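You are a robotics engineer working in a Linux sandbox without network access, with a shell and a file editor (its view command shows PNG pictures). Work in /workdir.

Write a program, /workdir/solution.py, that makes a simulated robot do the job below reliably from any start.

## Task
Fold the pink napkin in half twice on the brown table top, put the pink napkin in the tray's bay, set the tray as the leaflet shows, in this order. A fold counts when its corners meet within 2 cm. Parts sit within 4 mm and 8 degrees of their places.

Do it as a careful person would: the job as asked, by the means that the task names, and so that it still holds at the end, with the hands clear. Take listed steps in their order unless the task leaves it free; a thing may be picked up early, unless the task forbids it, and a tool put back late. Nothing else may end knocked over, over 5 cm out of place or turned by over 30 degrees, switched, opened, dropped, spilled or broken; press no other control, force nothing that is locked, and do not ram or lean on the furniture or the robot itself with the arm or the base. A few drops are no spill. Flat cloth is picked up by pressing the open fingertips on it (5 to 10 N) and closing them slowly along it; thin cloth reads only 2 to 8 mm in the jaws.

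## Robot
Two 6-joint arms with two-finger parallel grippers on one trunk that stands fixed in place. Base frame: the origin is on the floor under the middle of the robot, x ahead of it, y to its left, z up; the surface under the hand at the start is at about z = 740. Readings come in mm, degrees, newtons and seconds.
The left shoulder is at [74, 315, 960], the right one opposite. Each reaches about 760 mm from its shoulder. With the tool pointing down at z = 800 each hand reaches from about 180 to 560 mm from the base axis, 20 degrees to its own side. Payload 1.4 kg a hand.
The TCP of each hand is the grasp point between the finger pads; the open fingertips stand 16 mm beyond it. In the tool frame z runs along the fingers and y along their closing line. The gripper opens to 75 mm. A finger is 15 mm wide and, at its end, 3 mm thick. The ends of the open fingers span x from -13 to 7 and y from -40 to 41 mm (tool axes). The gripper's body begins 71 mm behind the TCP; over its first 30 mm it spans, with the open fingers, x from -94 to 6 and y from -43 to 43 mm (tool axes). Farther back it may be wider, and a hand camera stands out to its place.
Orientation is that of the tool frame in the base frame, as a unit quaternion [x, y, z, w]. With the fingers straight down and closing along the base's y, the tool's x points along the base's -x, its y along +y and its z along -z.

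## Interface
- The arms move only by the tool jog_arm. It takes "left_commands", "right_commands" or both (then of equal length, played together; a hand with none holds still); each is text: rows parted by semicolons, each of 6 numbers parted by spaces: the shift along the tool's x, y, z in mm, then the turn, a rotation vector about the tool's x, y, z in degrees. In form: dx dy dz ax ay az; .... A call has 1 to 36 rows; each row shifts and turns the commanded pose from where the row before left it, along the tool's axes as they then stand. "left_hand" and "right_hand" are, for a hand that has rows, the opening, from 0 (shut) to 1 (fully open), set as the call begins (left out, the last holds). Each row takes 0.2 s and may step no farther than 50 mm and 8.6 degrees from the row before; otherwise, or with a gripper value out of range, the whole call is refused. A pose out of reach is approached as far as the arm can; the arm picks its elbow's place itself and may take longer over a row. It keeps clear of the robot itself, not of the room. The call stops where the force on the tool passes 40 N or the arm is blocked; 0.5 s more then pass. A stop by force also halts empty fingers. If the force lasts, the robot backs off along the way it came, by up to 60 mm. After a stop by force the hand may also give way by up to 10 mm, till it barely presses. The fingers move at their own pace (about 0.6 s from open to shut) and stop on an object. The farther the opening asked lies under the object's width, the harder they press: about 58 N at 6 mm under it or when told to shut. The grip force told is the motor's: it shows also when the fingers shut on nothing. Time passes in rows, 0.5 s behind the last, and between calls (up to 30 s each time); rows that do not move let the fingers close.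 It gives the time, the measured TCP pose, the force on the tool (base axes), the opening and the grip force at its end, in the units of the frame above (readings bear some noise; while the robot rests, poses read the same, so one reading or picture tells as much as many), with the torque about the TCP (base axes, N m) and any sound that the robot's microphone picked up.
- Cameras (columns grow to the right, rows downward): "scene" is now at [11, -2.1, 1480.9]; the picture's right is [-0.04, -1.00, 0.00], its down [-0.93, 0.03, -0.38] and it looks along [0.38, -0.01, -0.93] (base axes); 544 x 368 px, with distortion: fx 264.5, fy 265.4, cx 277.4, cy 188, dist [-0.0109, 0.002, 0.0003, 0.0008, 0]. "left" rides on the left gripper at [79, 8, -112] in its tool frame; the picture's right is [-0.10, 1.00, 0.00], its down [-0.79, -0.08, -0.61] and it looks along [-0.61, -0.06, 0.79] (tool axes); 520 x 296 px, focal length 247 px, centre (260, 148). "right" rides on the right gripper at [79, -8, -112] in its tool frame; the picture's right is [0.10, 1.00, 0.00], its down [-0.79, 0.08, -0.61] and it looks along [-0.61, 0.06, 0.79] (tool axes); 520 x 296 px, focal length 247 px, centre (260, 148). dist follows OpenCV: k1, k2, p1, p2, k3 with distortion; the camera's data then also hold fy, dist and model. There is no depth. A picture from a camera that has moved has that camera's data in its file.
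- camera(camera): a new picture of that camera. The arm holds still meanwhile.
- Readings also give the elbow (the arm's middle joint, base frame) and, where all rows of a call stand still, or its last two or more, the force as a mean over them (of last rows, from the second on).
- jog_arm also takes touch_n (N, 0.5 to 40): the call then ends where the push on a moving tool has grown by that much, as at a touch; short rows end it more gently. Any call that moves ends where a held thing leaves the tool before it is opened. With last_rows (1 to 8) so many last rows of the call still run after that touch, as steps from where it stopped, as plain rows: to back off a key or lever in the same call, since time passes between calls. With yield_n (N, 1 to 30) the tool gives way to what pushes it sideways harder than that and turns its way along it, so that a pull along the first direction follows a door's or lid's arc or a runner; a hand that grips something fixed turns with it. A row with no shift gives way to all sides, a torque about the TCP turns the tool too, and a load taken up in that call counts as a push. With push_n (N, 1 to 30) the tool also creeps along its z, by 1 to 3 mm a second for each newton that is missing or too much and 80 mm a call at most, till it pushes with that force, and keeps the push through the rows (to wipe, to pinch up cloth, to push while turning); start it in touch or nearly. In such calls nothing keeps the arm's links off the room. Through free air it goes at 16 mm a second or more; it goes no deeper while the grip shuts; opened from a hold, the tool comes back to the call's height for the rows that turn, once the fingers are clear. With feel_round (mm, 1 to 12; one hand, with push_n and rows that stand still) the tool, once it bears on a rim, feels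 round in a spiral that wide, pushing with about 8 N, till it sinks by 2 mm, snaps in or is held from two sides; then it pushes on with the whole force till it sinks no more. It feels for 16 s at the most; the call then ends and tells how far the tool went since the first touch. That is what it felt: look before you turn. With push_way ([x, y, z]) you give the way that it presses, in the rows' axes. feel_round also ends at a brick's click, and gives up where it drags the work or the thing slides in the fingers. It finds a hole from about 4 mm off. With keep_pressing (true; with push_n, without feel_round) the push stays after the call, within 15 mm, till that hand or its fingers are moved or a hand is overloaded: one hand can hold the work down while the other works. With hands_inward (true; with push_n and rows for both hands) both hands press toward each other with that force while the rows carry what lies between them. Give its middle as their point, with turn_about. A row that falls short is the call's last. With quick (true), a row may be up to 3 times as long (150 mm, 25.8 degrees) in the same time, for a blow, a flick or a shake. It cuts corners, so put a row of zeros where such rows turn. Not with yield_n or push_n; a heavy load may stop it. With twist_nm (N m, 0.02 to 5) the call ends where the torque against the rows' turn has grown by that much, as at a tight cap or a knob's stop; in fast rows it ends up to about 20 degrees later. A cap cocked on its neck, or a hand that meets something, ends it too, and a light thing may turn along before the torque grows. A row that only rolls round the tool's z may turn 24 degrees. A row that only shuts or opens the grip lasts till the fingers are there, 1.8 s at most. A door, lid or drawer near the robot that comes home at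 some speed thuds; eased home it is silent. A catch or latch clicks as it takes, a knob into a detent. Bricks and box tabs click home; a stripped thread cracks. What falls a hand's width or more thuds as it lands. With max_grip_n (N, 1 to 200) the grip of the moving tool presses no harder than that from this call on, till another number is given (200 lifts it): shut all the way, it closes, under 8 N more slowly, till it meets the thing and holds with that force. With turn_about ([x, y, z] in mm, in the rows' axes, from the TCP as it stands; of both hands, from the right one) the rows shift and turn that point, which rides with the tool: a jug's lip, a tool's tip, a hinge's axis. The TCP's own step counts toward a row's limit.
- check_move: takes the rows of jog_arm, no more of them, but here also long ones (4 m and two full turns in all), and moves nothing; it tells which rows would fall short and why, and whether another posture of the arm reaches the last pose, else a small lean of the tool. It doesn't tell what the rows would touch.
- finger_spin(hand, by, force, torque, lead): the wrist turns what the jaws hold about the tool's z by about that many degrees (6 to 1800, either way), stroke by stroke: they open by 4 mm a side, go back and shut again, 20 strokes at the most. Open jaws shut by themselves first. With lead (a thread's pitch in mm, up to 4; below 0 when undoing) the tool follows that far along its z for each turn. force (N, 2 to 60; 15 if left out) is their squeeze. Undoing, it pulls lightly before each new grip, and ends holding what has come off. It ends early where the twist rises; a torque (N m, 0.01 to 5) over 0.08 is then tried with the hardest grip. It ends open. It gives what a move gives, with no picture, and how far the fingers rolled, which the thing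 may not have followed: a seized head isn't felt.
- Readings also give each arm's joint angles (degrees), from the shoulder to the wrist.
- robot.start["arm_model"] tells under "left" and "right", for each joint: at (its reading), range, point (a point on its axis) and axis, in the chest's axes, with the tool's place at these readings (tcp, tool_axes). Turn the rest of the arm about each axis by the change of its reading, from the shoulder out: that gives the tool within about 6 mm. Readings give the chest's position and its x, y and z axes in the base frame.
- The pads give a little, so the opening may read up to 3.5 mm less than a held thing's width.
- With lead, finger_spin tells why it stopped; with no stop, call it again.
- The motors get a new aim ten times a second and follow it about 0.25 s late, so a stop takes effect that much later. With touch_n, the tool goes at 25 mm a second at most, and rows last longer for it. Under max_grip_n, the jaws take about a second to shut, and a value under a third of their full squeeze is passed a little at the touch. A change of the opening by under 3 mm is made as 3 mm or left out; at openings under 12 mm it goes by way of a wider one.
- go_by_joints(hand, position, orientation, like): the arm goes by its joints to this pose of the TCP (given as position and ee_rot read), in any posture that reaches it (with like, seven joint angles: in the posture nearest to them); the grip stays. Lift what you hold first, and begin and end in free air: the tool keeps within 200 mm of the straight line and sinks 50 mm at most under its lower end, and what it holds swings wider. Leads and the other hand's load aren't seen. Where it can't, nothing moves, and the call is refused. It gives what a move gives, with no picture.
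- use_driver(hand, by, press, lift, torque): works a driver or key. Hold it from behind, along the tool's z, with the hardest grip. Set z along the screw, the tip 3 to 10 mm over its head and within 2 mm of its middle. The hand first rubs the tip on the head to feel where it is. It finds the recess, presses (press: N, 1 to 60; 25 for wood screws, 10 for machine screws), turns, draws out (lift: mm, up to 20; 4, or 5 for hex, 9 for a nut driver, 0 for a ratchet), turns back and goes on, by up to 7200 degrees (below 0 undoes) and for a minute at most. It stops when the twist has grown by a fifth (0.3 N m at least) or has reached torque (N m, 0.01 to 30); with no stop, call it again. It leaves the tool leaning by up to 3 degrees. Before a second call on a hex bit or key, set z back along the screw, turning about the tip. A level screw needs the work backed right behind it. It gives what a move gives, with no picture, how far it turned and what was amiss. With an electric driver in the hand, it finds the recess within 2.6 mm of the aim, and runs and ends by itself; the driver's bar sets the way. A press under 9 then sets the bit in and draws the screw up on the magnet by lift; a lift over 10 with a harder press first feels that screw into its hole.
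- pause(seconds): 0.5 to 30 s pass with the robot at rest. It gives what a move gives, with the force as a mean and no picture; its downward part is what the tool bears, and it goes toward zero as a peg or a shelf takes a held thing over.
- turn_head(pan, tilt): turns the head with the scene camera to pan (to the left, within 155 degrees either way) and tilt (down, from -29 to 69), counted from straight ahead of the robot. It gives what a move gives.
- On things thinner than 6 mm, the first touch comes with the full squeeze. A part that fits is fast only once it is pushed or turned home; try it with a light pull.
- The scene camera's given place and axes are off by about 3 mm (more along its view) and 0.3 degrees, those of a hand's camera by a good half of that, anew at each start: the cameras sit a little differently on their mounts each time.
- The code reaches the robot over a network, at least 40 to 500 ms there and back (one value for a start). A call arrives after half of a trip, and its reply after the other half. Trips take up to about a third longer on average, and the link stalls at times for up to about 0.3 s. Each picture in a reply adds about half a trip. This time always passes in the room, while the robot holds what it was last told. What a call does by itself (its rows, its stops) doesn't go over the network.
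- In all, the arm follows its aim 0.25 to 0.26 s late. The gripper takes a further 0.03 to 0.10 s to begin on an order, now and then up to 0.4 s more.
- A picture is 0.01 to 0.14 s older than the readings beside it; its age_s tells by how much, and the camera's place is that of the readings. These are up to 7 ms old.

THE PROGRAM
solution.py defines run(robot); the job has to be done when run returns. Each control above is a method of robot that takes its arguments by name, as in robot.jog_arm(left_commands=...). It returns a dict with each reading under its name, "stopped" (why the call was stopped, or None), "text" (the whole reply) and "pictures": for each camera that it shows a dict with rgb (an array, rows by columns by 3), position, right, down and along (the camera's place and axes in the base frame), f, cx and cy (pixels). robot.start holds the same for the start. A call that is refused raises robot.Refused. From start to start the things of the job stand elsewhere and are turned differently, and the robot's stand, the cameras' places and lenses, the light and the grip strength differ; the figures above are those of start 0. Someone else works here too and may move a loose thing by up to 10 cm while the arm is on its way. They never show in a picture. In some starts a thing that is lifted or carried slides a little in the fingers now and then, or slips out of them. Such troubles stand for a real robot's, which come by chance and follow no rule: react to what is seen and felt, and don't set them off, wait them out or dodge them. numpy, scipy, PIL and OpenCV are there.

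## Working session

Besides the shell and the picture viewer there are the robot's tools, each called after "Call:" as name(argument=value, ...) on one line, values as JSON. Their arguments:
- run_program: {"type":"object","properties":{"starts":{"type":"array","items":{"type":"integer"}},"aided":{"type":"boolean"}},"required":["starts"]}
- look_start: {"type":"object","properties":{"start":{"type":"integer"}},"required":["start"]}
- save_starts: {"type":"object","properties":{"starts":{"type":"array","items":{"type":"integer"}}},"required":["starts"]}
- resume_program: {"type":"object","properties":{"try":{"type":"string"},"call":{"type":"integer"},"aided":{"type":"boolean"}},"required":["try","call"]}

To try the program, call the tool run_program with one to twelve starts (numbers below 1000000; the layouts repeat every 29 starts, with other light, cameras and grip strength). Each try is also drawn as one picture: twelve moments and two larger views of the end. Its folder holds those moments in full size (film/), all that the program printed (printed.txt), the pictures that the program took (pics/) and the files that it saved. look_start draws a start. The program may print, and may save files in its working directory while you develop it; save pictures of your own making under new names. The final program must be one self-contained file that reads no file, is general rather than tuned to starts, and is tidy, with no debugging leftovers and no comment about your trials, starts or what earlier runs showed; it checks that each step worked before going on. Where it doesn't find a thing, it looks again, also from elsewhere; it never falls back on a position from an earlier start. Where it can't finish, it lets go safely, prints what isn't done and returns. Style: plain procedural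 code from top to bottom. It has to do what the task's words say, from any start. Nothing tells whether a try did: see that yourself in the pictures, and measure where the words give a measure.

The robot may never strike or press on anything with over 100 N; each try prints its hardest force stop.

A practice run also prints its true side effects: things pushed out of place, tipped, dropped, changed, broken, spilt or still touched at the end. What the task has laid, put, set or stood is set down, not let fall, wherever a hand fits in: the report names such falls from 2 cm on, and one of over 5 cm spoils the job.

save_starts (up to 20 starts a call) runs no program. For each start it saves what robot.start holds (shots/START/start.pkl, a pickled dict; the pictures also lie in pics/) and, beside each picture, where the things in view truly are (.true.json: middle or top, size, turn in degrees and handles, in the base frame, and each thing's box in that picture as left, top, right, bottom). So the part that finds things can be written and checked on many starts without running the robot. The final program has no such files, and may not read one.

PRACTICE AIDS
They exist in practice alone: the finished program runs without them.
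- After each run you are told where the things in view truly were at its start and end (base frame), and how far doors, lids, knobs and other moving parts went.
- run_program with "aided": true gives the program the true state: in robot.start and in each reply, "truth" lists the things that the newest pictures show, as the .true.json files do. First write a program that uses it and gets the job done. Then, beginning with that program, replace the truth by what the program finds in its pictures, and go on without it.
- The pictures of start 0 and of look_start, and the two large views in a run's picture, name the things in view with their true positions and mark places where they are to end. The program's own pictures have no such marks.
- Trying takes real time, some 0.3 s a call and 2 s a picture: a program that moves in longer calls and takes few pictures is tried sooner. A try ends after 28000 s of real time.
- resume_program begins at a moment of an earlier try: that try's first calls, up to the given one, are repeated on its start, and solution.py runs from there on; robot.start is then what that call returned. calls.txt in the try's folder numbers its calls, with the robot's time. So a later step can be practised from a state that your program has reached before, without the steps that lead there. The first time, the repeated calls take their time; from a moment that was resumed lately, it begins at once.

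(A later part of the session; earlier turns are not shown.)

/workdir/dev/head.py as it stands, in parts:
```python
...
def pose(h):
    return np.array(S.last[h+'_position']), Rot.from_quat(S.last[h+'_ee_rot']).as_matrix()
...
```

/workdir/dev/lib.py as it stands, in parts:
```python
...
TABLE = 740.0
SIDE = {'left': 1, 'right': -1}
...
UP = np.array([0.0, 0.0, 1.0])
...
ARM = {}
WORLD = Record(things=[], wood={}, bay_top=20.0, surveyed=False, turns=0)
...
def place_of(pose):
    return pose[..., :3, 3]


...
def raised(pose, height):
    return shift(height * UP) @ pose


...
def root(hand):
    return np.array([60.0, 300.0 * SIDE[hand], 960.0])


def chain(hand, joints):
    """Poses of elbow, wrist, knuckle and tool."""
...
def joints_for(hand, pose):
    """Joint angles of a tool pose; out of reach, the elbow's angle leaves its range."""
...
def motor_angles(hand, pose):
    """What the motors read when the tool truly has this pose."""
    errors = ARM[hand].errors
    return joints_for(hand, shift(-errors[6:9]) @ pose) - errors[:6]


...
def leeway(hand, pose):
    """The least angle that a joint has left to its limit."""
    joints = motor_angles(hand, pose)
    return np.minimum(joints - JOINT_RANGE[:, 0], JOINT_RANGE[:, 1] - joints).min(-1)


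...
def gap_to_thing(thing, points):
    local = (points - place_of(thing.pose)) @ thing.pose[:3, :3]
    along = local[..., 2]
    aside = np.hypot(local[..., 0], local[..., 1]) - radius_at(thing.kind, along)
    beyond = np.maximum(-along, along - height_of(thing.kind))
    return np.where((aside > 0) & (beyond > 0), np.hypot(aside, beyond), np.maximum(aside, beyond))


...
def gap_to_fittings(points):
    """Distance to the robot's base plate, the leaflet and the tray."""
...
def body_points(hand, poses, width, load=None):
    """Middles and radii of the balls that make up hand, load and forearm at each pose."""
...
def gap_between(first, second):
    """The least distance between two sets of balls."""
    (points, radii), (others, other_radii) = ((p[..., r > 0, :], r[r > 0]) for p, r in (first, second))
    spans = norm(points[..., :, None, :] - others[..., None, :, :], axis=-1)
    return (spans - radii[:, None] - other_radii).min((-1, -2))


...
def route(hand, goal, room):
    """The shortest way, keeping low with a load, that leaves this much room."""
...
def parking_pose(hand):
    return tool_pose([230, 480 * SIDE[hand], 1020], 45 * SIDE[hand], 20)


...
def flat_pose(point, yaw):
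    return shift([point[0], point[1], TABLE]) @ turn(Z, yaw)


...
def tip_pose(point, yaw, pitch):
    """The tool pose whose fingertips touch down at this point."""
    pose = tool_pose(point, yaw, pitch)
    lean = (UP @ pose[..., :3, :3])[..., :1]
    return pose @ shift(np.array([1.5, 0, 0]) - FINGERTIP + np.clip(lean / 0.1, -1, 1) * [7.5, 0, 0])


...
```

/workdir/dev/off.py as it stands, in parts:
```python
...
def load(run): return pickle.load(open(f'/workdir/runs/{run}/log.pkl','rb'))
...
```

```bash
cd /workdir/dev; cat src/30_vision.py src/34_find.py
```

```text
# ---------------------------------------------------------------- pictures

def camera_pose(view, errors):
    return true_pose(view.camera, view.joints, errors) @ shift(errors[9:]) @ view.mount


def project(view, points, pose=None):
    local = carried(inv(view.pose if pose is None else pose), points.reshape(-1, 3))
    flat = local[:, :2] / np.maximum(local[:, 2:], 1)
    flat = flat * (1 + view.bulge * np.minimum((flat ** 2).sum(1, keepdims=True), 3))
    return (flat * view.focal + view.centre).reshape(points.shape[:-1] + (2,))


def on_plane(view, pixels, height, pose=None):
    """Where the rays of these pixels meet a level plane."""
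    pose = view.pose if pose is None else pose
    flat = (pixels - view.centre) / view.focal
    flat = flat / (1 + view.bulge * (flat ** 2).sum(-1, keepdims=True))
    rays = flat @ pose[:3, :2].T + pose[:3, 2]
    return place_of(pose) + rays * (height - pose[2, 3]) / np.minimum(rays[..., 2:], -0.02)


def sample(image, pixels, outside=0.0):
    count = pixels.size // 2
    grid = np.resize(pixels.astype(np.float32), (count // 1000 + 1, 1000, 2))
    values = cv2.remap(image.astype(np.float32), grid, None, cv2.INTER_LINEAR,
                       borderMode=cv2.BORDER_CONSTANT, borderValue=(outside,) * 4)
    return values.reshape((-1,) + image.shape[2:])[:count].reshape(pixels.shape[:-1] + image.shape[2:])


def covered(view, point_sets, grow=0):
    """The mask of the convex hulls of these point sets."""
    mask = np.zeros(view.rgb.shape[:2], np.uint8)
    for points in point_sets:
        pixels = np.clip(project(view, points), -3000, 3000).round().astype(np.int32)
        cv2.fillConvexPoly(mask, cv2.convexHull(pixels), 1)
    return cv2.dilate(mask, np.ones((2 * grow + 1,) * 2, np.uint8)) > 0


def look(camera):
    """A picture with its camera's true pose and a mask of what the own fingers hide."""
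    raw = WORLD.robot.camera(camera=camera)['pictures'][camera]
    pose = shift(raw['position'])
    pose[:3, :3] = np.transpose([raw['right'], raw['down'], raw['along']])
    view = Record(camera=camera, rgb=np.asarray(raw['rgb'], np.float32), pose=pose,
                  focal=np.array([raw['f'], raw.get('fy', raw['f'])]),
                  centre=np.array([raw['cx'], raw['cy']]), bulge=raw.get('dist', [0])[0])
    view.hidden = np.zeros(view.rgb.shape[:2], bool)
    if camera in ARM:
        arm = ARM[camera]
        view.joints, view.mount = arm.joints, inv(chain(camera, arm.joints)[-1]) @ pose
        view.pose = camera_pose(view, arm.errors)
        fingers = [finger_points(arm.width, side) for side in (1, -1)]
        pieces = [points[abs(points[:, 2] - z) < 7] for points in fingers for z in FINGER[1:, 0] + 6]
        pieces.append(np.array(list(product((-88, 8), (-50, 50), (-62, -90)))))
        view.hidden = covered(view, [carried(tool(camera), points) for points in pieces], 5)
    for hand in set(SIDE) - {camera}:
        points, radii = body_points(hand, tool(hand), ARM[hand].width)
        depths = carried(inv(view.pose), points)[:, 2]
        mask = view.hidden.astype(np.uint8)
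        for pixel, radius, depth in zip(project(view, points), radii + 7, depths):
            if depth > 40:
                cv2.circle(mask, tuple(int(v) for v in pixel), int(radius * view.focal[0] / depth), 1, -1)
        view.hidden = mask > 0
    return view


def find_edges(view, image, pixels, normals, reach, blocked=None, rising=None):
    """Along each normal, where the image rises most steeply, and by how much a pixel.

    In an image of several planes any change counts, except at the pixels marked as rising.
    """
    steps = np.arange(-reach - 0.5, reach + 0.51, 0.25)
    spots = pixels[:, None] + steps[:, None] * normals[:, None]
    values = sample(image, spots)
    slopes = values[:, 4:] - values[:, :-4]
    if image.ndim == 3:
        slopes = np.where(rising[:, None], slopes.sum(-1), norm(slopes, axis=-1))
    best = slopes.argmax(1)
    good = sample(view.hidden if blocked is None else blocked, spots, 1.0).max(1) == 0
    good &= (best > 0) & (best < slopes.shape[1] - 1)
    return pixels + steps[2:-2][best, None] * normals, slopes.max(1) * good


def tints(view, blur=0.8):
    """Log ratios of red to green and of blue to green, and the log brightness."""
    logs = np.log(cv2.GaussianBlur(view.rgb, (0, 0), blur) + 4)
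    return np.dstack([logs[..., 0] - logs[..., 1], logs[..., 2] - logs[..., 1], logs.mean(-1)])


# ---------------------------------------------------------------- the napkin's outline

def true_tints(view):
    """Tints against the robot's own grey, which fills the foot of every picture."""
    colours = tints(view)
    return np.moveaxis(colours - np.median(colours[-30:, 200:320], (0, 1)), -1, 0)


def napkin_mask(view):
    red, blue, bright = true_tints(view)
    pink = (red + blue > 0.14) & (blue > -0.07) & (red > 0.07) & (red < 0.62) & (bright > 0.2) & ~view.hidden
    pink = cv2.morphologyEx(pink.astype(np.uint8), cv2.MORPH_OPEN, np.ones((3, 3)))
    count, labels, stats, _ = cv2.connectedComponentsWithStats(pink, connectivity=4)
    sizes = stats[1:, cv2.CC_STAT_AREA]
    return np.isin(labels, 1 + np.flatnonzero(sizes > max(150, 0.08 * sizes.max(initial=0))))


def napkin_edge(view):
    """Pixels along the napkin's outline, in order. Seen from the head, the arms may cross it."""
    mask = napkin_mask(view)
    contours = cv2.findContours(mask.astype(np.uint8), cv2.RETR_EXTERNAL, cv2.CHAIN_APPROX_NONE)[0]
    if not contours:
        return np.zeros((0, 2))
    pixels = np.vstack(contours)[:, 0].astype(float)
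    rise = np.gradient(cv2.GaussianBlur(mask.astype(np.float32), (0, 0), 2))
    inward = unit(sample(np.dstack(rise[::-1]), pixels))
    image = cv2.GaussianBlur(view.rgb[..., 0] + view.rgb[..., 2], (0, 0), 0.7)
    pixels, steep = find_edges(view, image, pixels, inward, 3)
    red, blue, _ = true_tints(view)
    on_wood = sample(red - blue, pixels - 3 * inward) > 0.17
    at_edge = gap_to_edge(on_plane(view, pixels, TABLE)) < 25
    return pixels[(steep > 0.35 * np.percentile(steep, 80) + 3) & (on_wood | at_edge | (view.camera in ARM))]


# ---------------------------------------------------------------- calibration

def outline_field(outline):
    """A function that gives the signed distance of points from a closed outline."""
    middle = outline.mean(0)[:2]
    mask = np.zeros((1400, 1400), np.uint8)
    cv2.fillPoly(mask, [((outline[:, :2] - middle) * 32 + 700 * 16).round().astype(np.int32)], 1, shift=4)
    field = cv2.distanceTransform(1 - mask, cv2.DIST_L2, 0) - cv2.distanceTransform(mask, cv2.DIST_L2, 0)
    field = cv2.GaussianBlur(field.astype(float) / 2, (0, 0), 4)
    return lambda points: map_coordinates(
        field, ((points[:, :2] - middle) * 2 + 700).T[::-1], order=1, mode='nearest')


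def fit_errors(hand, views, outline):
    """Fit the arm's errors so that its views of the napkin agree with the head camera's.

    The head camera's outline is coarse, so it may swell as a whole and at each of some knots.
    """
    field, middle, knots = outline_field(outline), outline.mean(0), np.arange(0, 360, 12)
    spread = np.r_[np.full(6, 3.0), 6, 6, 4, np.full(3, 1.7), 2.0, np.full(len(knots), 0.8)]

    def misses(guess):
        gaps = []
        for view in views:
            points = on_plane(view, view.edge, TABLE + 1.5, camera_pose(view, guess[:12]))
            swell = guess[12] + np.interp(heading(points - middle), knots, guess[13:], period=360)
            sharpness = 100 * (view.pose[2, 3] - TABLE) / ((points - place_of(view.pose)) ** 2).sum(1)
            gaps.append((field(points) - swell) * sharpness)
        return np.r_[np.concatenate(gaps), 0.4 * guess / spread]

    guess = np.zeros(len(spread))
    for scale in (10, 3, 1, 0.3):
        guess = least_squares(lambda g: soften(misses(g), scale, len(spread)), guess,
                              x_scale=spread, ftol=1e-3, max_nfev=25).x
    return guess[:12], 3 * np.median(abs(misses(guess)[:-len(spread)]))


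def soften(misses, scale, priors=0):
    """Residuals whose squares give a Cauchy loss; the last ones, the priors, stay as they are."""
    soft = np.sign(misses) * scale * np.sqrt(np.log1p((misses / scale) ** 2))
    return np.where(np.arange(len(misses)) < len(misses) - priors, soft, misses)


def peek(hand, target, yaw=0, pitch=5, roll=0, distance=360, room=45, slant=31):
    """A picture from about this side that has the target at a slant to the fingers."""
    tries = np.array(list(product((0, -20, 20, -45, 45), (0, 10, 20, 30, 45, -10), (0, 50, 100, 160, -40))))
    back = CAMERA + (distance + tries[:, 2:]) * turn(Y, -slant)[:3, 2]
    poses = tool_pose(target, bearing(hand, target) + yaw + tries[:, 0], pitch + tries[:, 1], roll) @ shift(-back)
    cost = abs(tries) @ [1, 1, 0.2]
    usable = (clearance(hand, poses) > room) & (leeway(hand, poses) > 7)
    for pose in poses[usable][cost[usable].argsort()][:3]:
        if travel(hand, pose, rooms=(room, 0.7 * room), **{hand + '_hand': 1.0}):
            return look(hand)
    return None


def calibrate(hand, outline):
    """Find the arm's errors from pictures of the flat napkin."""
    middle, views = (outline.max(0) + outline.min(0)) / 2, []
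    for side in ((0, 5, 0), (45, 25, 0), (0, 35, 0), (-45, 25, 0), (0, 15, -60), (0, -15, 0), (0, 15, 60)):
        view = peek(hand, middle, *side)
        if view:
            view.edge = napkin_edge(view)[::3]
            views += [view] * (len(view.edge) > 40)
    if len(views) < 4:
        return False
    ARM[hand].errors, miss = fit_errors(hand, views, outline)
    dbg('cal', hand, len(views), ARM[hand].errors, 'miss %.2f' % miss)  # DEV
    return miss < 1.5



# ---------------------------------------------------------------- table, leaflet and tray

def cells(low, high, size):
    """The middles of a grid on the table, indexed by x and y."""
    x, y = np.meshgrid(*(np.arange(a, b + 0.01, size) for a, b in zip(low, high)), indexing='ij')
    return np.dstack([x, y, np.full_like(x, TABLE)])


def match_shape(view, image, height, shape, yaws):
    """The level pose at which the image is highest within a shape and lowest around it."""
    grid, patch = cells((100, -750), (1060, 750), 4), cells((-280, -280), (280, 280), 4)
    photo = sample(image, project(view, grid + height * UP), float(np.median(image)))
    found = []
    for yaw in yaws:
        inside, outside = shape(*np.moveaxis(carried(turn(Z, -yaw), patch)[..., :2], -1, 0))
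        score = cv2.filter2D(photo, -1, inside / inside.sum() - outside / outside.sum())
        score = score[40:-40, 40:-100]
        found.append((score.max(), yaw, grid[40:-40, 40:-100].reshape(-1, 3)[score.argmax()]))
    score, yaw, point = max(found, key=lambda entry: entry[0])
    return shift(point) @ turn(Z, yaw), score


def find_table(view, warmth):
    """The middle of the table's top. Its front face shows as well, which adds a little to it."""
    grid = cells((40, -1000), (1240, 1000), 4)
    beyond = (abs(cells(-TABLE_HALF - 20, TABLE_HALF + 20, 4)[..., :2]) - TABLE_HALF).max(-1)
    inside, outside = (beyond < 0) & (beyond > -24), beyond > 0
    photo = sample(warmth, project(view, grid), float(np.median(warmth)))
    score = cv2.filter2D(photo, -1, inside / inside.sum() - outside / outside.sum(),
                         borderType=cv2.BORDER_REPLICATE)
    return grid.reshape(-1, 3)[score.argmax()] + [6, 0, 0]


def leaflet_shape(x, y):
    """The white foot of the leaflet, whose frame lies in the middle of its front edge."""
    inside = (x > 0) & (x < 70) & (abs(y) < 205) & ((x < 20) | (abs(y) > 170))
    return inside, ((x < 0) & (x > -20) & (abs(y) < 210)) | ((x > 0) & (x < 70) & (abs(abs(y) - 255) < 25))


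def tray_shape(x, y):
    beyond = np.maximum(abs(x) - TRAY_HALF[0], abs(y) - TRAY_HALF[1])
    hole = np.any([np.hypot(x - HOLE_X, y - at) < radius for at, radius in HOLES.values()], 0)
    return (beyond < 0) & ((beyond > -30) | (x > RAIL_FRONT)) & ~hole, ((beyond > 8) & (beyond < 32)) | hole


def rail_edges():
    """Points on the edges of the rail's top in the tray's frame, and the way into the wood."""
    around, across, along = level(np.arange(0, 360, 7.5)), np.linspace(-125, 125, 50), np.linspace(70, 135, 16)
    edges = [([HOLE_X, at, 0] + radius * around, around) for at, radius in HOLES.values()]
    edges += [(np.c_[0 * across + x, across, 0 * across], [way, 0, 0])
              for x, way in ((RAIL_FRONT, 1), (TRAY_HALF[0], -1))]
    edges += [(np.c_[along, 0 * along + side * TRAY_HALF[1], 0 * along], [0, -side, 0]) for side in (1, -1)]
    return (np.vstack([points for points, _ in edges]) + RAIL_TOP * UP,
            np.vstack([np.broadcast_to(way, points.shape) for points, way in edges]))


def picture_normals(view, points, ways, tangents):
    """Unit vectors in the picture across an edge, toward the side that ways points to."""
    pixels = project(view, points)
    across = unit(project(view, points + 0.3 * tangents) - pixels)[..., ::-1] * [1, -1]
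    return across * np.sign((across * (project(view, points + 0.3 * ways) - pixels)).sum(-1, keepdims=True))


def fit_tray(view, pose, blocked=None):
    """Refine the tray's pose by the edges of its rail. Also gives how many edge points agree."""
    points, ways = rail_edges()
    image = cv2.GaussianBlur(100 * np.log(view.rgb[..., :2].mean(-1) + 10), (0, 0), 0.7)
    spread, change = np.array([8, 8, 3, 0.7, 0.7, 3]), np.zeros(6)
    pivot = shift([HOLE_X, 0, RAIL_TOP])
    scale = view.focal[0] / norm(place_of(pose @ pivot) - place_of(view.pose))

    def moved(step):
        return pose @ pivot @ step_pose(step) @ inv(pivot)

    for reach in np.maximum(np.array([10, 7, 4, 2.5, 1.5]) * scale, 1.5):
        now = moved(change)
        spots, inward = carried(now, points), ways @ now[:3, :3].T
        normals = picture_normals(view, spots, inward, np.cross(inward, UP))
        found, steep = find_edges(view, image, project(view, spots), normals, reach, blocked)
        good = steep > 2.5

        def misses(step):
            return ((project(view, carried(moved(step), points)) - found) * normals).sum(1)[good]

        change = least_squares(lambda step: soften(np.r_[misses(step), step / spread], reach / 5, 6), change).x
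    return moved(change), int((abs(misses(change)) < 0.6).sum())


def levelled(pose):
    return shift([*place_of(pose)[:2], TABLE]) @ turn(Z, heading(pose[:3, 0]))


def find_fittings(view):
    """Table, leaflet and tray in a picture of the head camera."""
    red, blue, bright = np.moveaxis(tints(view), -1, 0)
    WORLD.table = find_table(view, np.clip(red, 0.05, 0.25) - 0.1 * np.clip(bright, 4.2, 5.2))
    WORLD.leaflet, white = match_shape(view, bright - 2 * abs(red), 0, leaflet_shape, range(-24, 25, 3))
    yellow = np.maximum(red / 2 - blue, np.median((red / 2 - blue)[80:180, 140:400]))
    tray, oak = match_shape(view, yellow + 0.1 * bright, 24, tray_shape, range(-24, 25, 3))
    tray, agree = fit_tray(view, tray)
    WORLD.tray = levelled(tray)
    dbg('fittings', WORLD.table, 'leaf', pose_step(WORLD.leaflet)[[0, 1, 5]], '%.2f' % white, 'tray', pose_step(WORLD.tray)[[0, 1, 5]], '%.2f' % oak, agree)  # DEV
    return agree > 100


def find_hole(view, centre, radius):
    """Where the rim of a dark hole lies on the level of this point, and how much of it shows."""
    bright, around = cv2.GaussianBlur(view.rgb.mean(-1), (0, 0), 0.8), level(np.arange(0, 360, 3))

    def across_rim(image, centres, band):
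        rings = radius + band * np.array([-1, 1])[:, None, None, None]
        return sample(image, project(view, centres[:, None] + rings * around), 1.0)

    centres = centre + cells((-18, -18), (18, 18), 1).reshape(-1, 3) - TABLE * UP
    inside, outside = np.log(across_rim(bright, centres, 1.3) + 10)
    rise = np.clip(outside - inside, -0.4, 0.4) * (across_rim(view.hidden, centres, 1.3).max(0) == 0)
    best = rise.sum(1).argmax()
    shown = rise[best] > 0.2
    centres = centres[best] + cells((-1.5, -1.5), (1.5, 1.5), 0.1).reshape(-1, 3) - TABLE * UP
    inside, outside = across_rim(bright, centres, 0.6)
    return centres[(outside - inside)[:, shown].sum(1).argmax()], shown.mean()
```

```bash
cd /workdir/dev; grep -h " cal " ../runs/07[04]*/dbg.txt | cut -c1-150; cat > t64.py <<'E'
from st import *
run=sys.argv[1]
log=load(run)
for t in log[0][2]['truth']: print(t['name'],t.get('centre',t.get('top')),t.get('yaw'),t.get('own_corners'))
E
python3 t64.py 074_start212
```

```text
#20 t44 cal left 7 [-0.5  0.2  0.5 -1.6  0.8 -0.  -6.4 -2.1  4.5 -6.   1.4  1.1] miss 0.54
#46 t119 cal right 7 [ 0.6 -0.5  1.   0.1  1.9 -2.3  3.8  3.8 -0.  -2.5 -0.7  2.5] miss 0.44
#20 t46 cal left 7 [-0.1 -0.5  1.5  2.3  1.1 -6.8 15.1 -8.4 -2.  -4.   1.7  2.6] miss 0.51
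#46 t128 cal right 7 [-0.3 -0.6  1.   0.9  2.4 -2.6  2.1  7.5 -2.7 -0.7 -2.1  2.8] miss 0.46
#20 t45 cal left 7 [-0.4  0.   0.7  2.1  0.2 -3.   6.5 -0.2  2.2 -3.7 -0.3  5. ] miss 0.42
#46 t123 cal right 7 [ 0.9 -0.5  0.6  2.2  2.4 -1.1  7.9  3.7 -4.4 -3.6 -0.3  0.6] miss 0.40
#20 t41 cal left 7 [-0.6 -0.2  1.4 -1.3 -0.4 -3.3 -0.2 -1.9  2.9 -6.   4.1  4. ] miss 0.63
#46 t116 cal right 7 [  0.8  -0.9   0.9  -4.6   0.8  -0.4 -12.9  -4.   -1.   -5.4  -1.    2.6] miss 0.47
#20 t42 cal left 7 [ -0.7  -0.6   1.2  -5.3  -1.    4.5 -12.   -0.5   1.4  -5.4   2.2   2.9] miss 0.42
#46 t118 cal right 7 [-0.8  0.1  0.9 -1.7 -1.  -1.4  1.6 -0.7  1.3 -4.3 -0.2  3.1] miss 0.44
#20 t40 cal left 7 [ -1.1   0.    0.3  -5.5  -2.5  -1.2 -24.4   4.4   1.2  -5.4   2.    1.5] miss 0.55
#46 t111 cal right 7 [ 0.  -1.1  2.1  1.1  0.2 -0.2  7.7  2.4  0.2  2.1 -2.  -3.5] miss 0.51
#20 t39 cal left 7 [-0.9  0.5  0.7  2.8 -0.  -0.9 12.4 -2.   2.8 -4.2  1.2  5.3] miss 0.58
#46 t113 cal right 7 [-0.  -1.   0.8 -0.3 -0.5 -1.6  5.2  0.1 -3.8 -3.6 -0.3  2.7] miss 0.40
#20 t40 cal left 7 [-0.7 -0.6  0.7  1.7  0.4 -0.3  9.8 -3.8 -3.6 -6.8  1.4  3.5] miss 0.56
#46 t115 cal right 7 [-0.4 -0.7  1.  -1.9 -0.4 -0.5 -2.4  1.4 -0.6 -2.6 -1.3  2.2] miss 0.52
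#20 t43 cal left 7 [-1.4 -0.8  1.4 -0.7  0.5 -2.6  3.2 -8.2 -2.2 -8.7  1.8  1.2] miss 0.54
#46 t122 cal right 7 [-0.1 -1.4  2.2 -1.4 -0.5 -1.4 13.2 -0.2 -0.8 -4.  -0.2  1.3] miss 0.37
#20 t45 cal left 7 [-1.  -0.4  0.9  3.2 -1.2  1.3 11.7 -0.3  0.7 -1.8  1.5 -0.4] miss 0.45
#46 t125 cal right 7 [ 0.4 -1.   1.1 -1.7  2.3 -1.6 -4.   2.  -3.1 -2.1 -2.8  2.1] miss 0.44
#20 t42 cal left 7 [ -0.3  -1.1   0.9  -2.3  -0.    2.8 -10.2  -1.6  -1.8  -4.3   2.5   1.7] miss 0.42
#46 t116 cal right 7 [-0.3  0.4  0.2 -0.4 -0.2 -0.4 -2.3 -0.4 -0.4 -6.9 -0.6  2. ] miss 0.48
#20 t48 cal left 7 [-0.4  0.4 -0.6 -1.3 -0.6 -1.8 -9.5 -1.5  0.3 -4.3  2.1  2.9] miss 0.45
#46 t134 cal right 7 [-0.1 -1.5  2.6  1.8  0.3  3.3 15.4 -1.8 -2.5 -2.5  0.4 -4.4] miss 0.41
#20 t37 cal left 7 [-1.9 -0.2  0.9 -2.2 -3.3  2.6 -9.3  5.5  1.6 -5.2  3.   1.1] miss 0.46
#46 t99 cal right 7 [-0.2 -0.2  1.3  2.1  0.1 -1.1 10.6  6.4 -0.7 -2.3 -3.3 -0.1] miss 0.54
#20 t40 cal left 7 [ -1.9   0.8   2.   -4.8  -4.4   1.7 -11.9   3.8  11.   -1.6   4.1  -0.7] miss 0.51
#46 t102 cal right 7 [-1.1  0.2  2.6 -2.6  0.1 -4.4  0.6  9.8  7.9 -4.7 -3.3  2. ] miss 0.40
#20 t34 cal left 7 [-0.5 -1.4  2.7  0.5  0.7 -1.2 10.1 -2.9  2.5 -3.5  3.8  2.5] miss 0.48
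#46 t94 cal right 7 [-1.4 -0.1  1.3 -2.1 -1.3  0.6 -9.9  2.1  3.7 -4.6 -3.5  3.2] miss 0.46
#20 t36 cal left 7 [-0.7 -0.7  2.   1.9  1.1 -7.  12.6 -6.1  1.2 -0.7  0.9 -1.2] miss 0.52
#46 t96 cal right 7 [ 0.6 -0.5  1.2  0.8  2.4 -2.1  9.1  7.3 -1.7  0.9 -0.5 -1.3] miss 0.47
#20 t36 cal left 7 [ -1.   -0.3   1.   -0.8  -0.5  -3.1 -14.2   0.2  -0.4  -1.7   1.7   0.2] miss 0.57
#46 t95 cal right 7 [  0.8  -0.2   0.3  -4.3   0.8  -0.6 -23.7   0.1   0.7  -2.2   1.4   0.6] miss 0.46
#20 t45 cal left 7 [-1.4  0.1  0.7 -2.2 -1.   1.8 -9.3 -1.4  1.6 -4.7  3.8  1.6] miss 0.53
#46 t114 cal right 7 [-0.2 -0.6  0.8 -0.2  0.2 -0.3  4.5  1.7 -1.   1.2 -2.1  0.1] miss 0.50
#20 t41 cal left 7 [ 0.2  0.4  0.   3.4  2.8 -0.2  6.5 -4.6 -2.5 -6.2  1.3  2.8] miss 0.50
#46 t108 cal right 7 [ 0.1 -0.5  0.6 -1.  -0.3  0.2 -3.9 -0.5 -2.  -3.9  1.   3.5] miss 0.39
#20 t35 cal left 7 [-0.4 -0.6  1.5  2.7 -0.1 -0.5 14.3  4.  -0.9 -1.1 -0.4 -2.6] miss 0.57
#46 t98 cal right 7 [-0.2 -1.4  1.2 -0.4 -0.5 -1.9  4.8  2.3 -5.3 -3.4 -1.1  1.5] miss 0.38
#20 t43 cal left 7 [-1.3  0.4  2.1 -1.8  0.4 -1.6  2.8 -7.1  5.7 -3.7  2.4 -0.2] miss 0.52
#46 t109 cal right 7 [-1.2 -0.4  1.7  0.8 -1.8 -1.4 12.4  4.5 -0.4 -4.4 -1.7  1.4] miss 0.38
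#20 t40 cal left 7 [-1.2 -0.2  0.9  3.1 -1.3  1.5 10.3  0.2  0.1 -8.   0.7  5.9] miss 0.49
#46 t105 cal right 7 [ 0.5 -1.   1.  -1.7  2.4 -1.7 -6.2  4.9 -2.8  1.9 -0.4 -3.9] miss 0.43
#20 t38 cal left 7 [ -0.3  -0.9   0.8  -2.4   0.    2.6 -12.8  -3.4  -1.   -5.9   0.8   4.3] miss 0.49
#46 t100 cal right 7 [-0.2  0.3  0.5 -0.7 -0.1 -0.1 -4.8 -4.4  0.2 -6.8 -0.5  3.2] miss 0.52
#20 t38 cal left 7 [-0.9  0.5 -0.5 -1.5 -0.5 -2.4 -9.2 -3.3 -0.  -4.   2.9  2.8] miss 0.51
#46 t101 cal right 7 [ 0.2 -1.7  2.8  1.6  0.2  3.7 18.8 -2.7 -0.5  0.2  0.  -2.3] miss 0.42
pink napkin [475.0, -96.0, 740.0] None [[310.0, 74.0, 741.0], [308.0, -250.0, 741.0], [631.0, -259.0, 742.0], [634.0, 65.0, 741.0]]
brown table top [640.0, -100.0, 740.0] -90.0 None
tray's bay [415.0, -425.0, 748.0] -90.0 None
toasting flute [535.0, 146.0, 799.0] -105.0 None
copper bottle sleeve [346.0, 203.0, 762.0] 100.0 None
slim vase [652.0, 219.0, 782.0] -82.0 None
toasting flute [363.0, 344.0, 799.0] -76.0 None
small sparkling wine bottle [621.0, 155.0, 832.0] 81.0 None
silk rose [398.0, 57.0, 750.0] -168.0 None
rose block [460.0, 285.0, 761.0] -90.0 None
oak toast tray [450.0, -425.0, 754.0] -90.0 None
```

```bash
cd /workdir/dev; cat > t65.py <<'E'
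from st import *
def ck(run,k):
    m,arm,w,t=pickle.load(open(f'../runs/{run}/ck_{k}.pkl','rb'));vars(WORLD).update(w);ARM.update(arm);return m
def parts(hand,pose,width=75):
    points,radii=body_points(hand,pose[None],width);points=points[0]
    o={'table':points[:,2]-TABLE,'fit':gap_to_fittings(points)}
    for t in WORLD.things:o[t.kind+str(len(o))]=gap_to_thing(t,points)
    elbow=place_of(chain(hand,joints_for(hand,pose))[0])
    ua=root(hand)+np.array([[0,-60],[0,0],[0.2,0],[0.4,0],[0.6,0]])@np.stack([elbow-root(hand),UP])
    print({k:(round(float((v-radii).min()),1),int((v-radii).argmin())) for k,v in o.items() if (v-radii).min()<40},'upper',gap_between((points[:-8],radii[:-8]),(ua,np.full(5,58))).round(1),'leeway',leeway(hand,pose).round(1),motor_angles(hand,pose))
if __name__=='__main__':
    run='074_start212';ck(run,1)
    for h in SIDE: ARM[h].joints=joints_for(h,parking_pose(h))
    start=flat_pose([474.1,-95.3],-2.1);w=318.5
    g=start@tip_pose([0,w/2-11,1],-90,-6)
    for h in (0,25): parts('left',raised(g,h),50);parts('left',raised(g,h),16);parts('left',raised(g,h),75)
    for wd in (16,50,75):
        ARM['left'].width=wd
        print([bool(route('left',raised(g,25),r)) for r in (25,15,8,2)])
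    for t in WORLD.things: print(t.kind,place_of(t.pose))
E
python3 t65.py
```

```text
{'table': (1.0, 0), 'flute7': (15.2, 184)} upper 232.4 leeway 6.1 [ 35.9  79.2  28.1  76.2  95.5 -53.9]
{'table': (1.0, 0), 'flute7': (15.2, 184)} upper 232.4 leeway 6.1 [ 35.9  79.2  28.1  76.2  95.5 -53.9]
{'table': (1.0, 0), 'flute7': (15.2, 184)} upper 232.4 leeway 6.1 [ 35.9  79.2  28.1  76.2  95.5 -53.9]
{'table': (26.0, 0), 'flute7': (39.8, 184)} upper 227.1 leeway 1.8 [ 35.9  78.5  23.8  81.2  95.5 -53.9]
{'table': (26.0, 0), 'flute7': (39.8, 184)} upper 227.1 leeway 1.8 [ 35.9  78.5  23.8  81.2  95.5 -53.9]
{'table': (26.0, 0), 'flute7': (39.8, 184)} upper 227.1 leeway 1.8 [ 35.9  78.5  23.8  81.2  95.5 -53.9]
[False, False, False, False]
[False, False, False, False]
[False, False, False, False]
bottle [617.2 161.4 736.6]
sleeve [338.7 206.1 740.4]
vase [640.7 231.9 739. ]
block [444. 288. 740.]
flute [348.8 349.6 740.2]
flute [523.2 159.3 737.8]
rose [615.5 342.4 742.3]
```

```bash
cd /workdir/dev; grep -H "NAP3\|quarter\|NAP2" ../runs/074*/dbg.txt | cut -c13-170; cat t55.py t14.py
```

```text
start203/dbg.txt:#251 t614 NAP2 c0 [527 313 748] c3 [ 2 -8  1] c1 [  -3 -317    0] c2-c1 [-2 -8 -3] top 15.0 [15.8, 16.1]
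start203/dbg.txt:#291 t699 NAP3 c0 [513 184 741] x [0 4 4 3] y [ 0  7  4 -9] z [0 0 1 0] MAX 16.0 top 37.0 [13.9, 24.0]
start203/dbg.txt:#293 t699 quarter [442.  36. 740.] 158.9 157.1
start203/dbg.txt:#297 t704 quarter [442.1  36.  740. ] 159.0 156.9
start203/dbg.txt:#347 t836 quarter [442.1  36.  740. ] 158.9 156.9
start203/dbg.txt:#351 t870 quarter [442.1  36.  740. ] 158.9 157.0
start203/dbg.txt:#401 t999 quarter [442.  36. 740.] 158.9 157.2
start203/dbg.txt:#405 t1032 quarter [442.  36. 740.] 159.0 156.9
start203/dbg.txt:#455 t1160 quarter [442.  36. 740.] 158.9 156.9
start203/dbg.txt:#459 t1193 quarter [442.1  35.9 740. ] 158.9 156.9
start204/dbg.txt:#250 t574 NAP2 c0 [491 188 741] c3 [-28 -27   2] c1 [  17 -318    0] c2-c1 [-14 -11   1] top 24.0 [16.0, 16.0]
start204/dbg.txt:#292 t658 NAP3 c0 [505 103 741] x [  0 -19 -25 -29] y [  0   8   4 -25] z [0 0 1 1] MAX 38.3 top 23.0 [14.0, 24.2]
start204/dbg.txt:#294 t658 quarter [428.6 -59.  740. ] 157.5 155.2
start206/dbg.txt:#177 t350 NAP2 c0 [528 254 742] c3 [-2 -4 -1] c1 [   3 -317    1] c2-c1 [-1 -9  0] top 15.0 [16.2, 16.2]
start206/dbg.txt:#216 t428 NAP3 c0 [511 130 741] x [ 0  5  5 -1] y [ 0  0 -3 -7] z [0 1 3 0] MAX 9.3 top 26.0 [13.9, 24.1]
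start206/dbg.txt:#218 t428 quarter [439.1 -28.4 740. ] 159.0 153.0
start210/dbg.txt:#316 t723 NAP2 c0 [375 289 742] c3 [140 -10  17] c1 [  21 -311    0] c2-c1 [124  -4   1] top 24.0 [15.6, 15.9]
start210/dbg.txt:#391 t884 NAP3 c0 [358 159 742] c3 [138 -12  12] c1 [  3 -39   7] c2-c1 [135  28  23] top 49.0 [13.8, 23.7]
start210/dbg.txt:#393 t884 quarter [435.1  14.1 740. ] 157.0 139.1
start213/dbg.txt:#176 t448 NAP2 c0 [522  99 742] c3 [ 2 -7 -1] c1 [   0 -317    0] c2-c1 [ -1 -12   0] top 15.0 [16.2, 16.2]
start213/dbg.txt:#217 t543 NAP3 c0 [516  50 741] x [0 1 7 2] y [ 0 -2 -7 -7] z [0 1 1 0] MAX 9.9 top 38.0 [13.8, 24.0]
start213/dbg.txt:#219 t543 quarter [ 447.2 -104.5  740. ] 164.1 155.6
start215/dbg.txt:#100 t263 NAP2 c0 [526 125 743] c3 [ 2 -5 -2] c1 [   3 -317   -1] c2-c1 [ -3 -11   0] top 14.0 [15.8, 16.3]
start215/dbg.txt:#139 t351 NAP3 c0 [526  87 743] x [ 0 -8 -3  1] y [ 0 -2  0 -6] z [ 0  0  1 -2] MAX 10.0 top 27.0 [13.9, 24.0]
start215/dbg.txt:#141 t351 quarter [442.5 -63.  740. ] 159.7 154.0
start217/dbg.txt:#277 t662 NAP2 c0 [378 140 752] c3 [147  -1 -11] c1 [ 139 -281  -10] c2-c1 [ -5 -35   0] top 20.0 [16.4, 16.1]
start217/dbg.txt:#316 t742 NAP3 c0 [371  78 752] c3 [144  -4 -11] c1 [145 -13  -2] c2-c1 [-3 12  4] top 29.0 [13.8, 23.9]
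start217/dbg.txt:#318 t742 quarter [445.7 -70.6 740. ] 157.0 152.9
start218/dbg.txt:#135 t308 NAP2 c0 [531 189 742] c3 [-1 -7 -1] c1 [ -13 -320    1] c2-c1 [-3 -7  0] top 13.0 [16.2, 16.2]
start218/dbg.txt:#177 t398 NAP3 c0 [501  95 742] x [ 0 15 13 -1] y [  0 -10 -13  -8] z [ 0 -1  0 -1] MAX 18.4 top 23.0 [14.0, 24.0]
start218/dbg.txt:#179 t398 quarter [437.5 -71.3 740. ] 167.9 158.2
start224/dbg.txt:#420 t1161 NAP2 c0 [373 201 742] c3 [158 -30  10] c1 [  45 -315    1] c2-c1 [105 -20  -1] top 17.0 [15.8, 16.2]
start224/dbg.txt:#458 t1248 NAP3 c0 [363  96 743] c3 [156 -38   8] c1 [  -6 -116   -2] c2-c1 [156 113   0] top 31.0 [13.9, 23.6]
start224/dbg.txt:#460 t1248 quarter [439.9 -65.7 740. ] 167.7 154.9
start225/dbg.txt:#185 t389 NAP2 c0 [512 275 742] c3 [-2 -3 -1] c1 [  28 -314    0] c2-c1 [ -3 -11   1] top 14.0 [16.2, 16.2]
start225/dbg.txt:#225 t475 NAP3 c0 [509 151 742] x [ 0  4  3 -1] y [ 0  0 -5 -5] z [ 0  0  7 -1] MAX 9.1 top 24.0 [13.8, 24.0]
start225/dbg.txt:#227 t475 quarter [445.4 -20.4 740. ] 163.3 156.7
start225/dbg.txt:#231 t479 quarter [445.1 -20.4 740. ] 163.7 156.8
start226/dbg.txt:#203 t460 NAP2 c0 [525  91 741] c3 [ 2 -6  0] c1 [  -2 -318    1] c2-c1 [ -2 -10   0] top 16.0 [16.3, 16.3]
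start226/dbg.txt:#249 t551 NAP3 c0 [517  49 741] x [ 0  8 13  2] y [ 0  0  0 -8] z [0 0 0 0] MAX 13.6 top 25.0 [13.9, 24.0]
start226/dbg.txt:#251 t551 quarter [ 452.3 -106.6  740. ] 164.6 156.1
from off import *
import glob,re,os
# the right camera's picture at the end of fold 2
ims=[]
for pat in sys.argv[1:]:
  for d in sorted(glob.glob('../runs/'+pat)):
    run=os.path.basename(d);txt=open(d+'/dbg.txt').read()
    m=re.findall(r'#(\d+) t\d+ end ',txt)
    if not m: continue
    n=int(m[-1]);vs=[v for v in views(run,'right') if v.n==n]
    if not vs: continue
    v=vs[0];ARM.update(v.arm);c=np.array([t for t in v.truth if t['name'].endswith('napkin')][0]['own_corners'])
    WORLD.table=np.array([600,0,740.])
    im=bgr(v,1);dots(im,napkin_edge(v),1,(0,255,0),0);dots(im,project(v,c),1,(255,0,0),2)
    cv2.putText(im,run[1:3]+' '+run[9:],(2,12),0,.45,(0,255,0),1);ims.append(im)
mont(ims,3,'/tmp/m.png')
from off import *
L.r4=L.checkpoint=lambda *a:0
def box(nap): return np.concatenate([np.linspace(a,b,60) for a,b in zip(nap,np.roll(nap,-1,0))])
for s in [int(a) for a in sys.argv[1:]] or range(29):
    O=[box(world_from_shot(s))];t0=time.time();out=[];E=[]
    for t in WORLD.things:
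        if t.kind=='rose': t.pose=lying_pose('rose',middle_of(t)*[1,1,0]+740*UP,ROSE.get(s,90) if 'ROSE' in globals() else 60)
    L.find_napkin=lambda:O[0]
    def dbg(*a):
        if a[0]=='lay': E.append(flat_pose(a[1],a[1][2]));out.append('lay%s%s%d/%d'%(a[1].astype(int),a[2],a[3],a[4]))
        if a[0]=='CROWDED': out.append('CROWDED')
    L.dbg=dbg;L.lift_and_lay=L.draw_off=lambda *a:0
    def mv(t,p): out.append('%s>%d,%d'%(t.kind[:2],*place_of(p.goal)[:2]));t.pose=p.goal
    L.move_thing=mv
    try:
        with_room(flip)()
        O[0]=box(carried(E[0],np.array([[-255,162,0],[-255,-162,0],[20,-162,0],[20,162,0.]])))
        with_room(first_fold)();out.append('hold %d'%hold_room(E[1]@shift([-10,-162,0])))
    except Mishap as m: out.append('FAIL %s'%m)
    print(s,' '.join(out).replace('  ',' '),'%.0fs'%(time.time()-t0))
```

```bash
cd /workdir/dev; cat t53.py; python3 t53.py '069*'; python3 t53.py '070*';  python3 t53.py '074*'
```

```text
import glob,re,sys,numpy as np
def nums(s): return [float(x) for x in re.findall(r'-?\d+\.?\d*',re.sub(r'c\d(-c\d)?','',s))]
print('run     |endx pit lean| widths | hang c3 c2-c1 | NAP1 c3 c1x c2-c1 top | yaw depth | pinch c3x c2x | NAP2 c3 c2-c1 z0 top')
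for d in sorted(sum((glob.glob('../runs/'+g) for g in sys.argv[1:]),[])):
    L=[l.split(' ',2)[2] for l in open(d+'/dbg.txt').read().split('\n') if l.count(' ')>2]
    def last(tag,end):
        e=[i for i,l in enumerate(L) if l.startswith(end)]
        if not e: return None
        c=[l for l in L[:e[0]+1] if l.startswith(tag+' ')]
        return nums(c[-1][len(tag):]) if c else None
    a,h,n1,ln,p,n2,la=last('pinched','NAP1'),last('hang','NAP1'),last('NAP1','NAP1'),last('line','NAP2'),last('pinched','NAP2'),last('NAP2','NAP2'),last('lay','NAP1')
    if not n2 or len(n2)<13 or len(n1)<13: continue
    bad='BAD' if max(abs(n2[3]),abs(n2[9]))>8 or abs(n2[4]+5)>6 or abs(n2[10]+10)>6 else ''
    print('%s %3s|%3d %3d %2d|%.1f %.1f|%3d %3d %3d %3d|%4d %3d %3d %4d %3d t%2d|%4.1f %3d|%4d %4d|%3d %3d %3d %3d z%d t%d %s'%(d[9:11],d[17:],la[0],la[3],la[5],a[-2],a[-1],h[3],h[4],h[9],h[10],n1[3],n1[4],n1[6],n1[9],n1[10],n1[12],ln[2],ln[4],p[3],p[9],n2[3],n2[4],n2[9],n2[10],n2[2]-740,n2[12],bad))
run     |endx pit lean| widths | hang c3 c2-c1 | NAP1 c3 c1x c2-c1 top | yaw depth | pinch c3x c2x | NAP2 c3 c2-c1 z0 top
69   0|520   0  0|2.2 1.8| 21  -9  11   2|-217  -6  -7 -209 -10 t17| 1.0 267|-174 -181| -1  -5  -3 -10 z2 t14 
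69  12|589  -6  0|1.6 2.3| 13   0   9  -8|-215  -3   4 -217  -7 t16| 1.0 271|-177 -185|  7  -3  -1 -11 z5 t15 
69 146|519   0  0|1.9 1.9|  7  10  23   8|-184  13  11 -212   4 t17|-1.6 260|-140 -180| -3  -6  -4  -9 z2 t15 
69 148|519   0  0|2.3 2.0| 15   0  14  13|-185  18   5 -218  15 t16|-4.7 261|-138 -180| -1  -5  -2 -10 z2 t14 
69 150|520   0  0|1.8 2.2|-30 -15   9  -4|-216 -12  12 -216 -15 t16| 2.8 271|-174 -185| -2  -4  -1  -8 z2 t14 
69 155|537   0  0|2.2 2.2| 15 -12  19  -5|-214   2  -4 -218  -2 t16|-0.0 268|-173 -185| -3  -3  -4  -9 z2 t13 
69 160|520   0  0|1.7 1.7| -9   0   5  -1|-208   7  -3 -218   3 t28|-1.0 170| -52   28|125  -9 194  -2 z13 t17 BAD
69 164|520  -6  0|2.2 1.8| 27  -7  21  -3|-219  -8   0 -214 -12 t17| 1.5 269|-180 -183| -1  -5  -3  -9 z2 t13 
69  18|589 -25  0|1.7 2.3| 19  -8   3 -16|-214  -3  -8 -211  -7 t19|-0.7 263|-182 -178|  2  -8  -3 -13 z3 t14 
69   2|541   0  0|2.2 2.2| 16  -3  19 -10|-214   1  -1 -219  -5 t16|-0.6 269|-177 -185|  1  -5  -2 -10 z2 t15 
69  20|544   0  0|2.2 1.8| 15  -4  19  -8|-218 -12   7 -214 -16 t17| 2.7 270|-177 -183| -1  -4  -1  -9 z2 t14 
69   4|588   0  0|2.0 2.0| 19   0  24  -6|-214   7 -10 -219   2 t16|-1.9 270|-176 -186|  1  -3  -2 -10 z1 t15 
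run     |endx pit lean| widths | hang c3 c2-c1 | NAP1 c3 c1x c2-c1 top | yaw depth | pinch c3x c2x | NAP2 c3 c2-c1 z0 top
70 180|589   0  0|2.3 1.8| -3  -4  24  -9|-219 -14   7 -212 -16 t17| 3.1 271|-176 -183|  0  -4  -1  -9 z1 t14 
70 181|541   0  0|2.2 2.0|  9  -2  29  -6|-214  -4   2 -216  -9 t16| 0.2 271|-177 -184|  0  -5  -1 -12 z2 t15 
70 182|585   0  0|1.8 2.1| 16  -4  20  -9|-212  -2   4 -216  -8 t16| 0.7 268|-176 -186|  2  -4  -2 -11 z1 t15 
70 183|545  -6  0|2.1 2.1| -3  -9  16  -6|-220  -4  -3 -218  -8 t16| 0.2 270|-179 -184|  0  -3  -1  -8 z6 t15 
70 185|520   0  0|2.3 2.2| 23  -3  20   0|-217  -2  -1 -221  -5 t16|-0.7 271|-177 -187| -1  -6  -2 -10 z2 t15 
70 187|541  -6  0|2.2 2.2| 29   3  13  -3|-210   4  -8 -219   2 t16|-2.9 267|-176 -186| -3  -5  -4  -8 z2 t14 
70 188|589 -14 30|1.4 2.2| 31 -11  26 -13|-208   3   2 -218  -1 t25|-0.7 268|-155 -187|-33  11  -1   7 z1 t16 BAD
70 190|596   0  0|1.9 2.4|  1   1  21  -6|-209   3   0 -220  -2 t16|-1.6 269|-178 -185|  2  -5  -1 -10 z1 t15 
70 191|520  -6  0|1.6 1.9|  5   4  12 -13|-214   1  -8 -214  -5 t17|-1.3 271|-178 -186|  3  -5  -2 -12 z4 t15 
70 195|588   0  0|2.2 1.8|  6  -6  23 -14|-218 -25  19 -210 -26 t17| 5.6 269|-177 -178|  1  -4  -1 -10 z2 t15 
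70 196|593   0  0|2.3 1.9|  5 -10  15  -8|-222 -20  -2 -202 -24 t15| 4.3 270|-183 -144|  1 -10 -13 -17 z1 t15 BAD
run     |endx pit lean| widths | hang c3 c2-c1 | NAP1 c3 c1x c2-c1 top | yaw depth | pinch c3x c2x | NAP2 c3 c2-c1 z0 top
74 203|549   0  0|2.2 1.8| 17   9  32   6|-186   6   3 -200   5 t15|-1.4 256|-137 -172|  2  -8  -2  -8 z8 t15 
74 204|529   0  0|2.0 2.0| 26 -13  33  17|-169  -7   1 -206  10 t21|-3.2 256|-126 -169|-28 -27 -14 -11 z1 t24 BAD
74 206|550   0  0|2.3 2.3|  1 -10  13  -4|-218  -3  -5 -216  -7 t16|-0.0 270|-173 -184| -2  -4  -1  -9 z2 t15 
74 210|550   0  0|1.8 2.4| 36   6  16  13|-148 -22  10 -210  12 t16|-1.0 235|-115 -146|140 -10 124  -4 z2 t24 BAD
74 213|550   0  0|2.2 2.2| 29  -4  14  -9|-217   1  -8 -217  -5 t17|-1.5 271|-178 -185|  2  -7  -1 -12 z2 t15 
74 215|585  -6  0|1.9 2.2|  8   2  16  -8|-217   0  -5 -217  -6 t16|-0.0 268|-181 -187|  2  -5  -3 -11 z3 t14 
74 217|593   0  0|2.3 2.3| 51   5  19   2|-163   9  42 -220  -3 t16|-1.9 270|-134 -187|147  -1  -5 -35 z12 t20 BAD
74 218|549   0  0|2.2 2.2| -2 -19  14   5|-217   3 -12 -217   0 t16|-2.3 270|-179 -185| -1  -7  -3  -7 z2 t13 
74 224|593  -6  0|1.6 2.2| 37 -10  30   6|-162 -16  23 -205  -4 t17|-0.7 251|-141 -172|158 -30 105 -20 z2 t17 BAD
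74 225|589   0  0|2.4 1.9|  9  -7  14 -12|-224 -22   2 -204 -26 t16| 4.5 270|-180 -175| -2  -3  -3 -11 z2 t14 
74 226|549   0  0|2.2 2.2|  6  -5  12  -6|-217   3  -8 -219  -1 t15|-2.2 270|-179 -185|  2  -6  -2 -10 z1 t16 
```

```bash
cd /workdir/dev; cat t54.py; python3 t54.py NAP3 '074*'
```

```text
from off import *
import glob,re,os
# rectified scene views after given checkpoints: t54.py tag glob...
tag=sys.argv[1];ims=[]
for pat in sys.argv[2:]:
  for d in sorted(glob.glob('../runs/'+pat)):
    run=os.path.basename(d);txt=open(d+'/dbg.txt').read()
    m=re.findall(r'#(\d+) t\d+ %s c0'%tag,txt)
    if not m: continue
    n=int(m[-1])
    vs=[v for v in views(run,'scene') if v.n>=n]
    if not vs: continue
    v=vs[0];c=np.array([t for t in v.truth if t['name'].endswith('napkin')][0]['own_corners']);mid=(c.max(0)+c.min(0))[:2]/2+[15,0]
    g=cells(mid-[190,190],mid+[190,190],1)[::-1,::-1]+4*UP
    im=sample(v.rgb,project(v,g))[...,::-1]
    im=np.clip((im-60)*1.4,0,255).astype(np.uint8).copy();cv2.putText(im,run[1:3]+' '+run[9:],(2,12),0,.45,(0,255,0),1)
    for p in c: cv2.circle(im,(int(mid[1]+190-p[1]),int(mid[0]+190-p[0])),2,(255,0,0),-1)
    ims.append(im)
mont(ims,4,'/tmp/m.png')
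```

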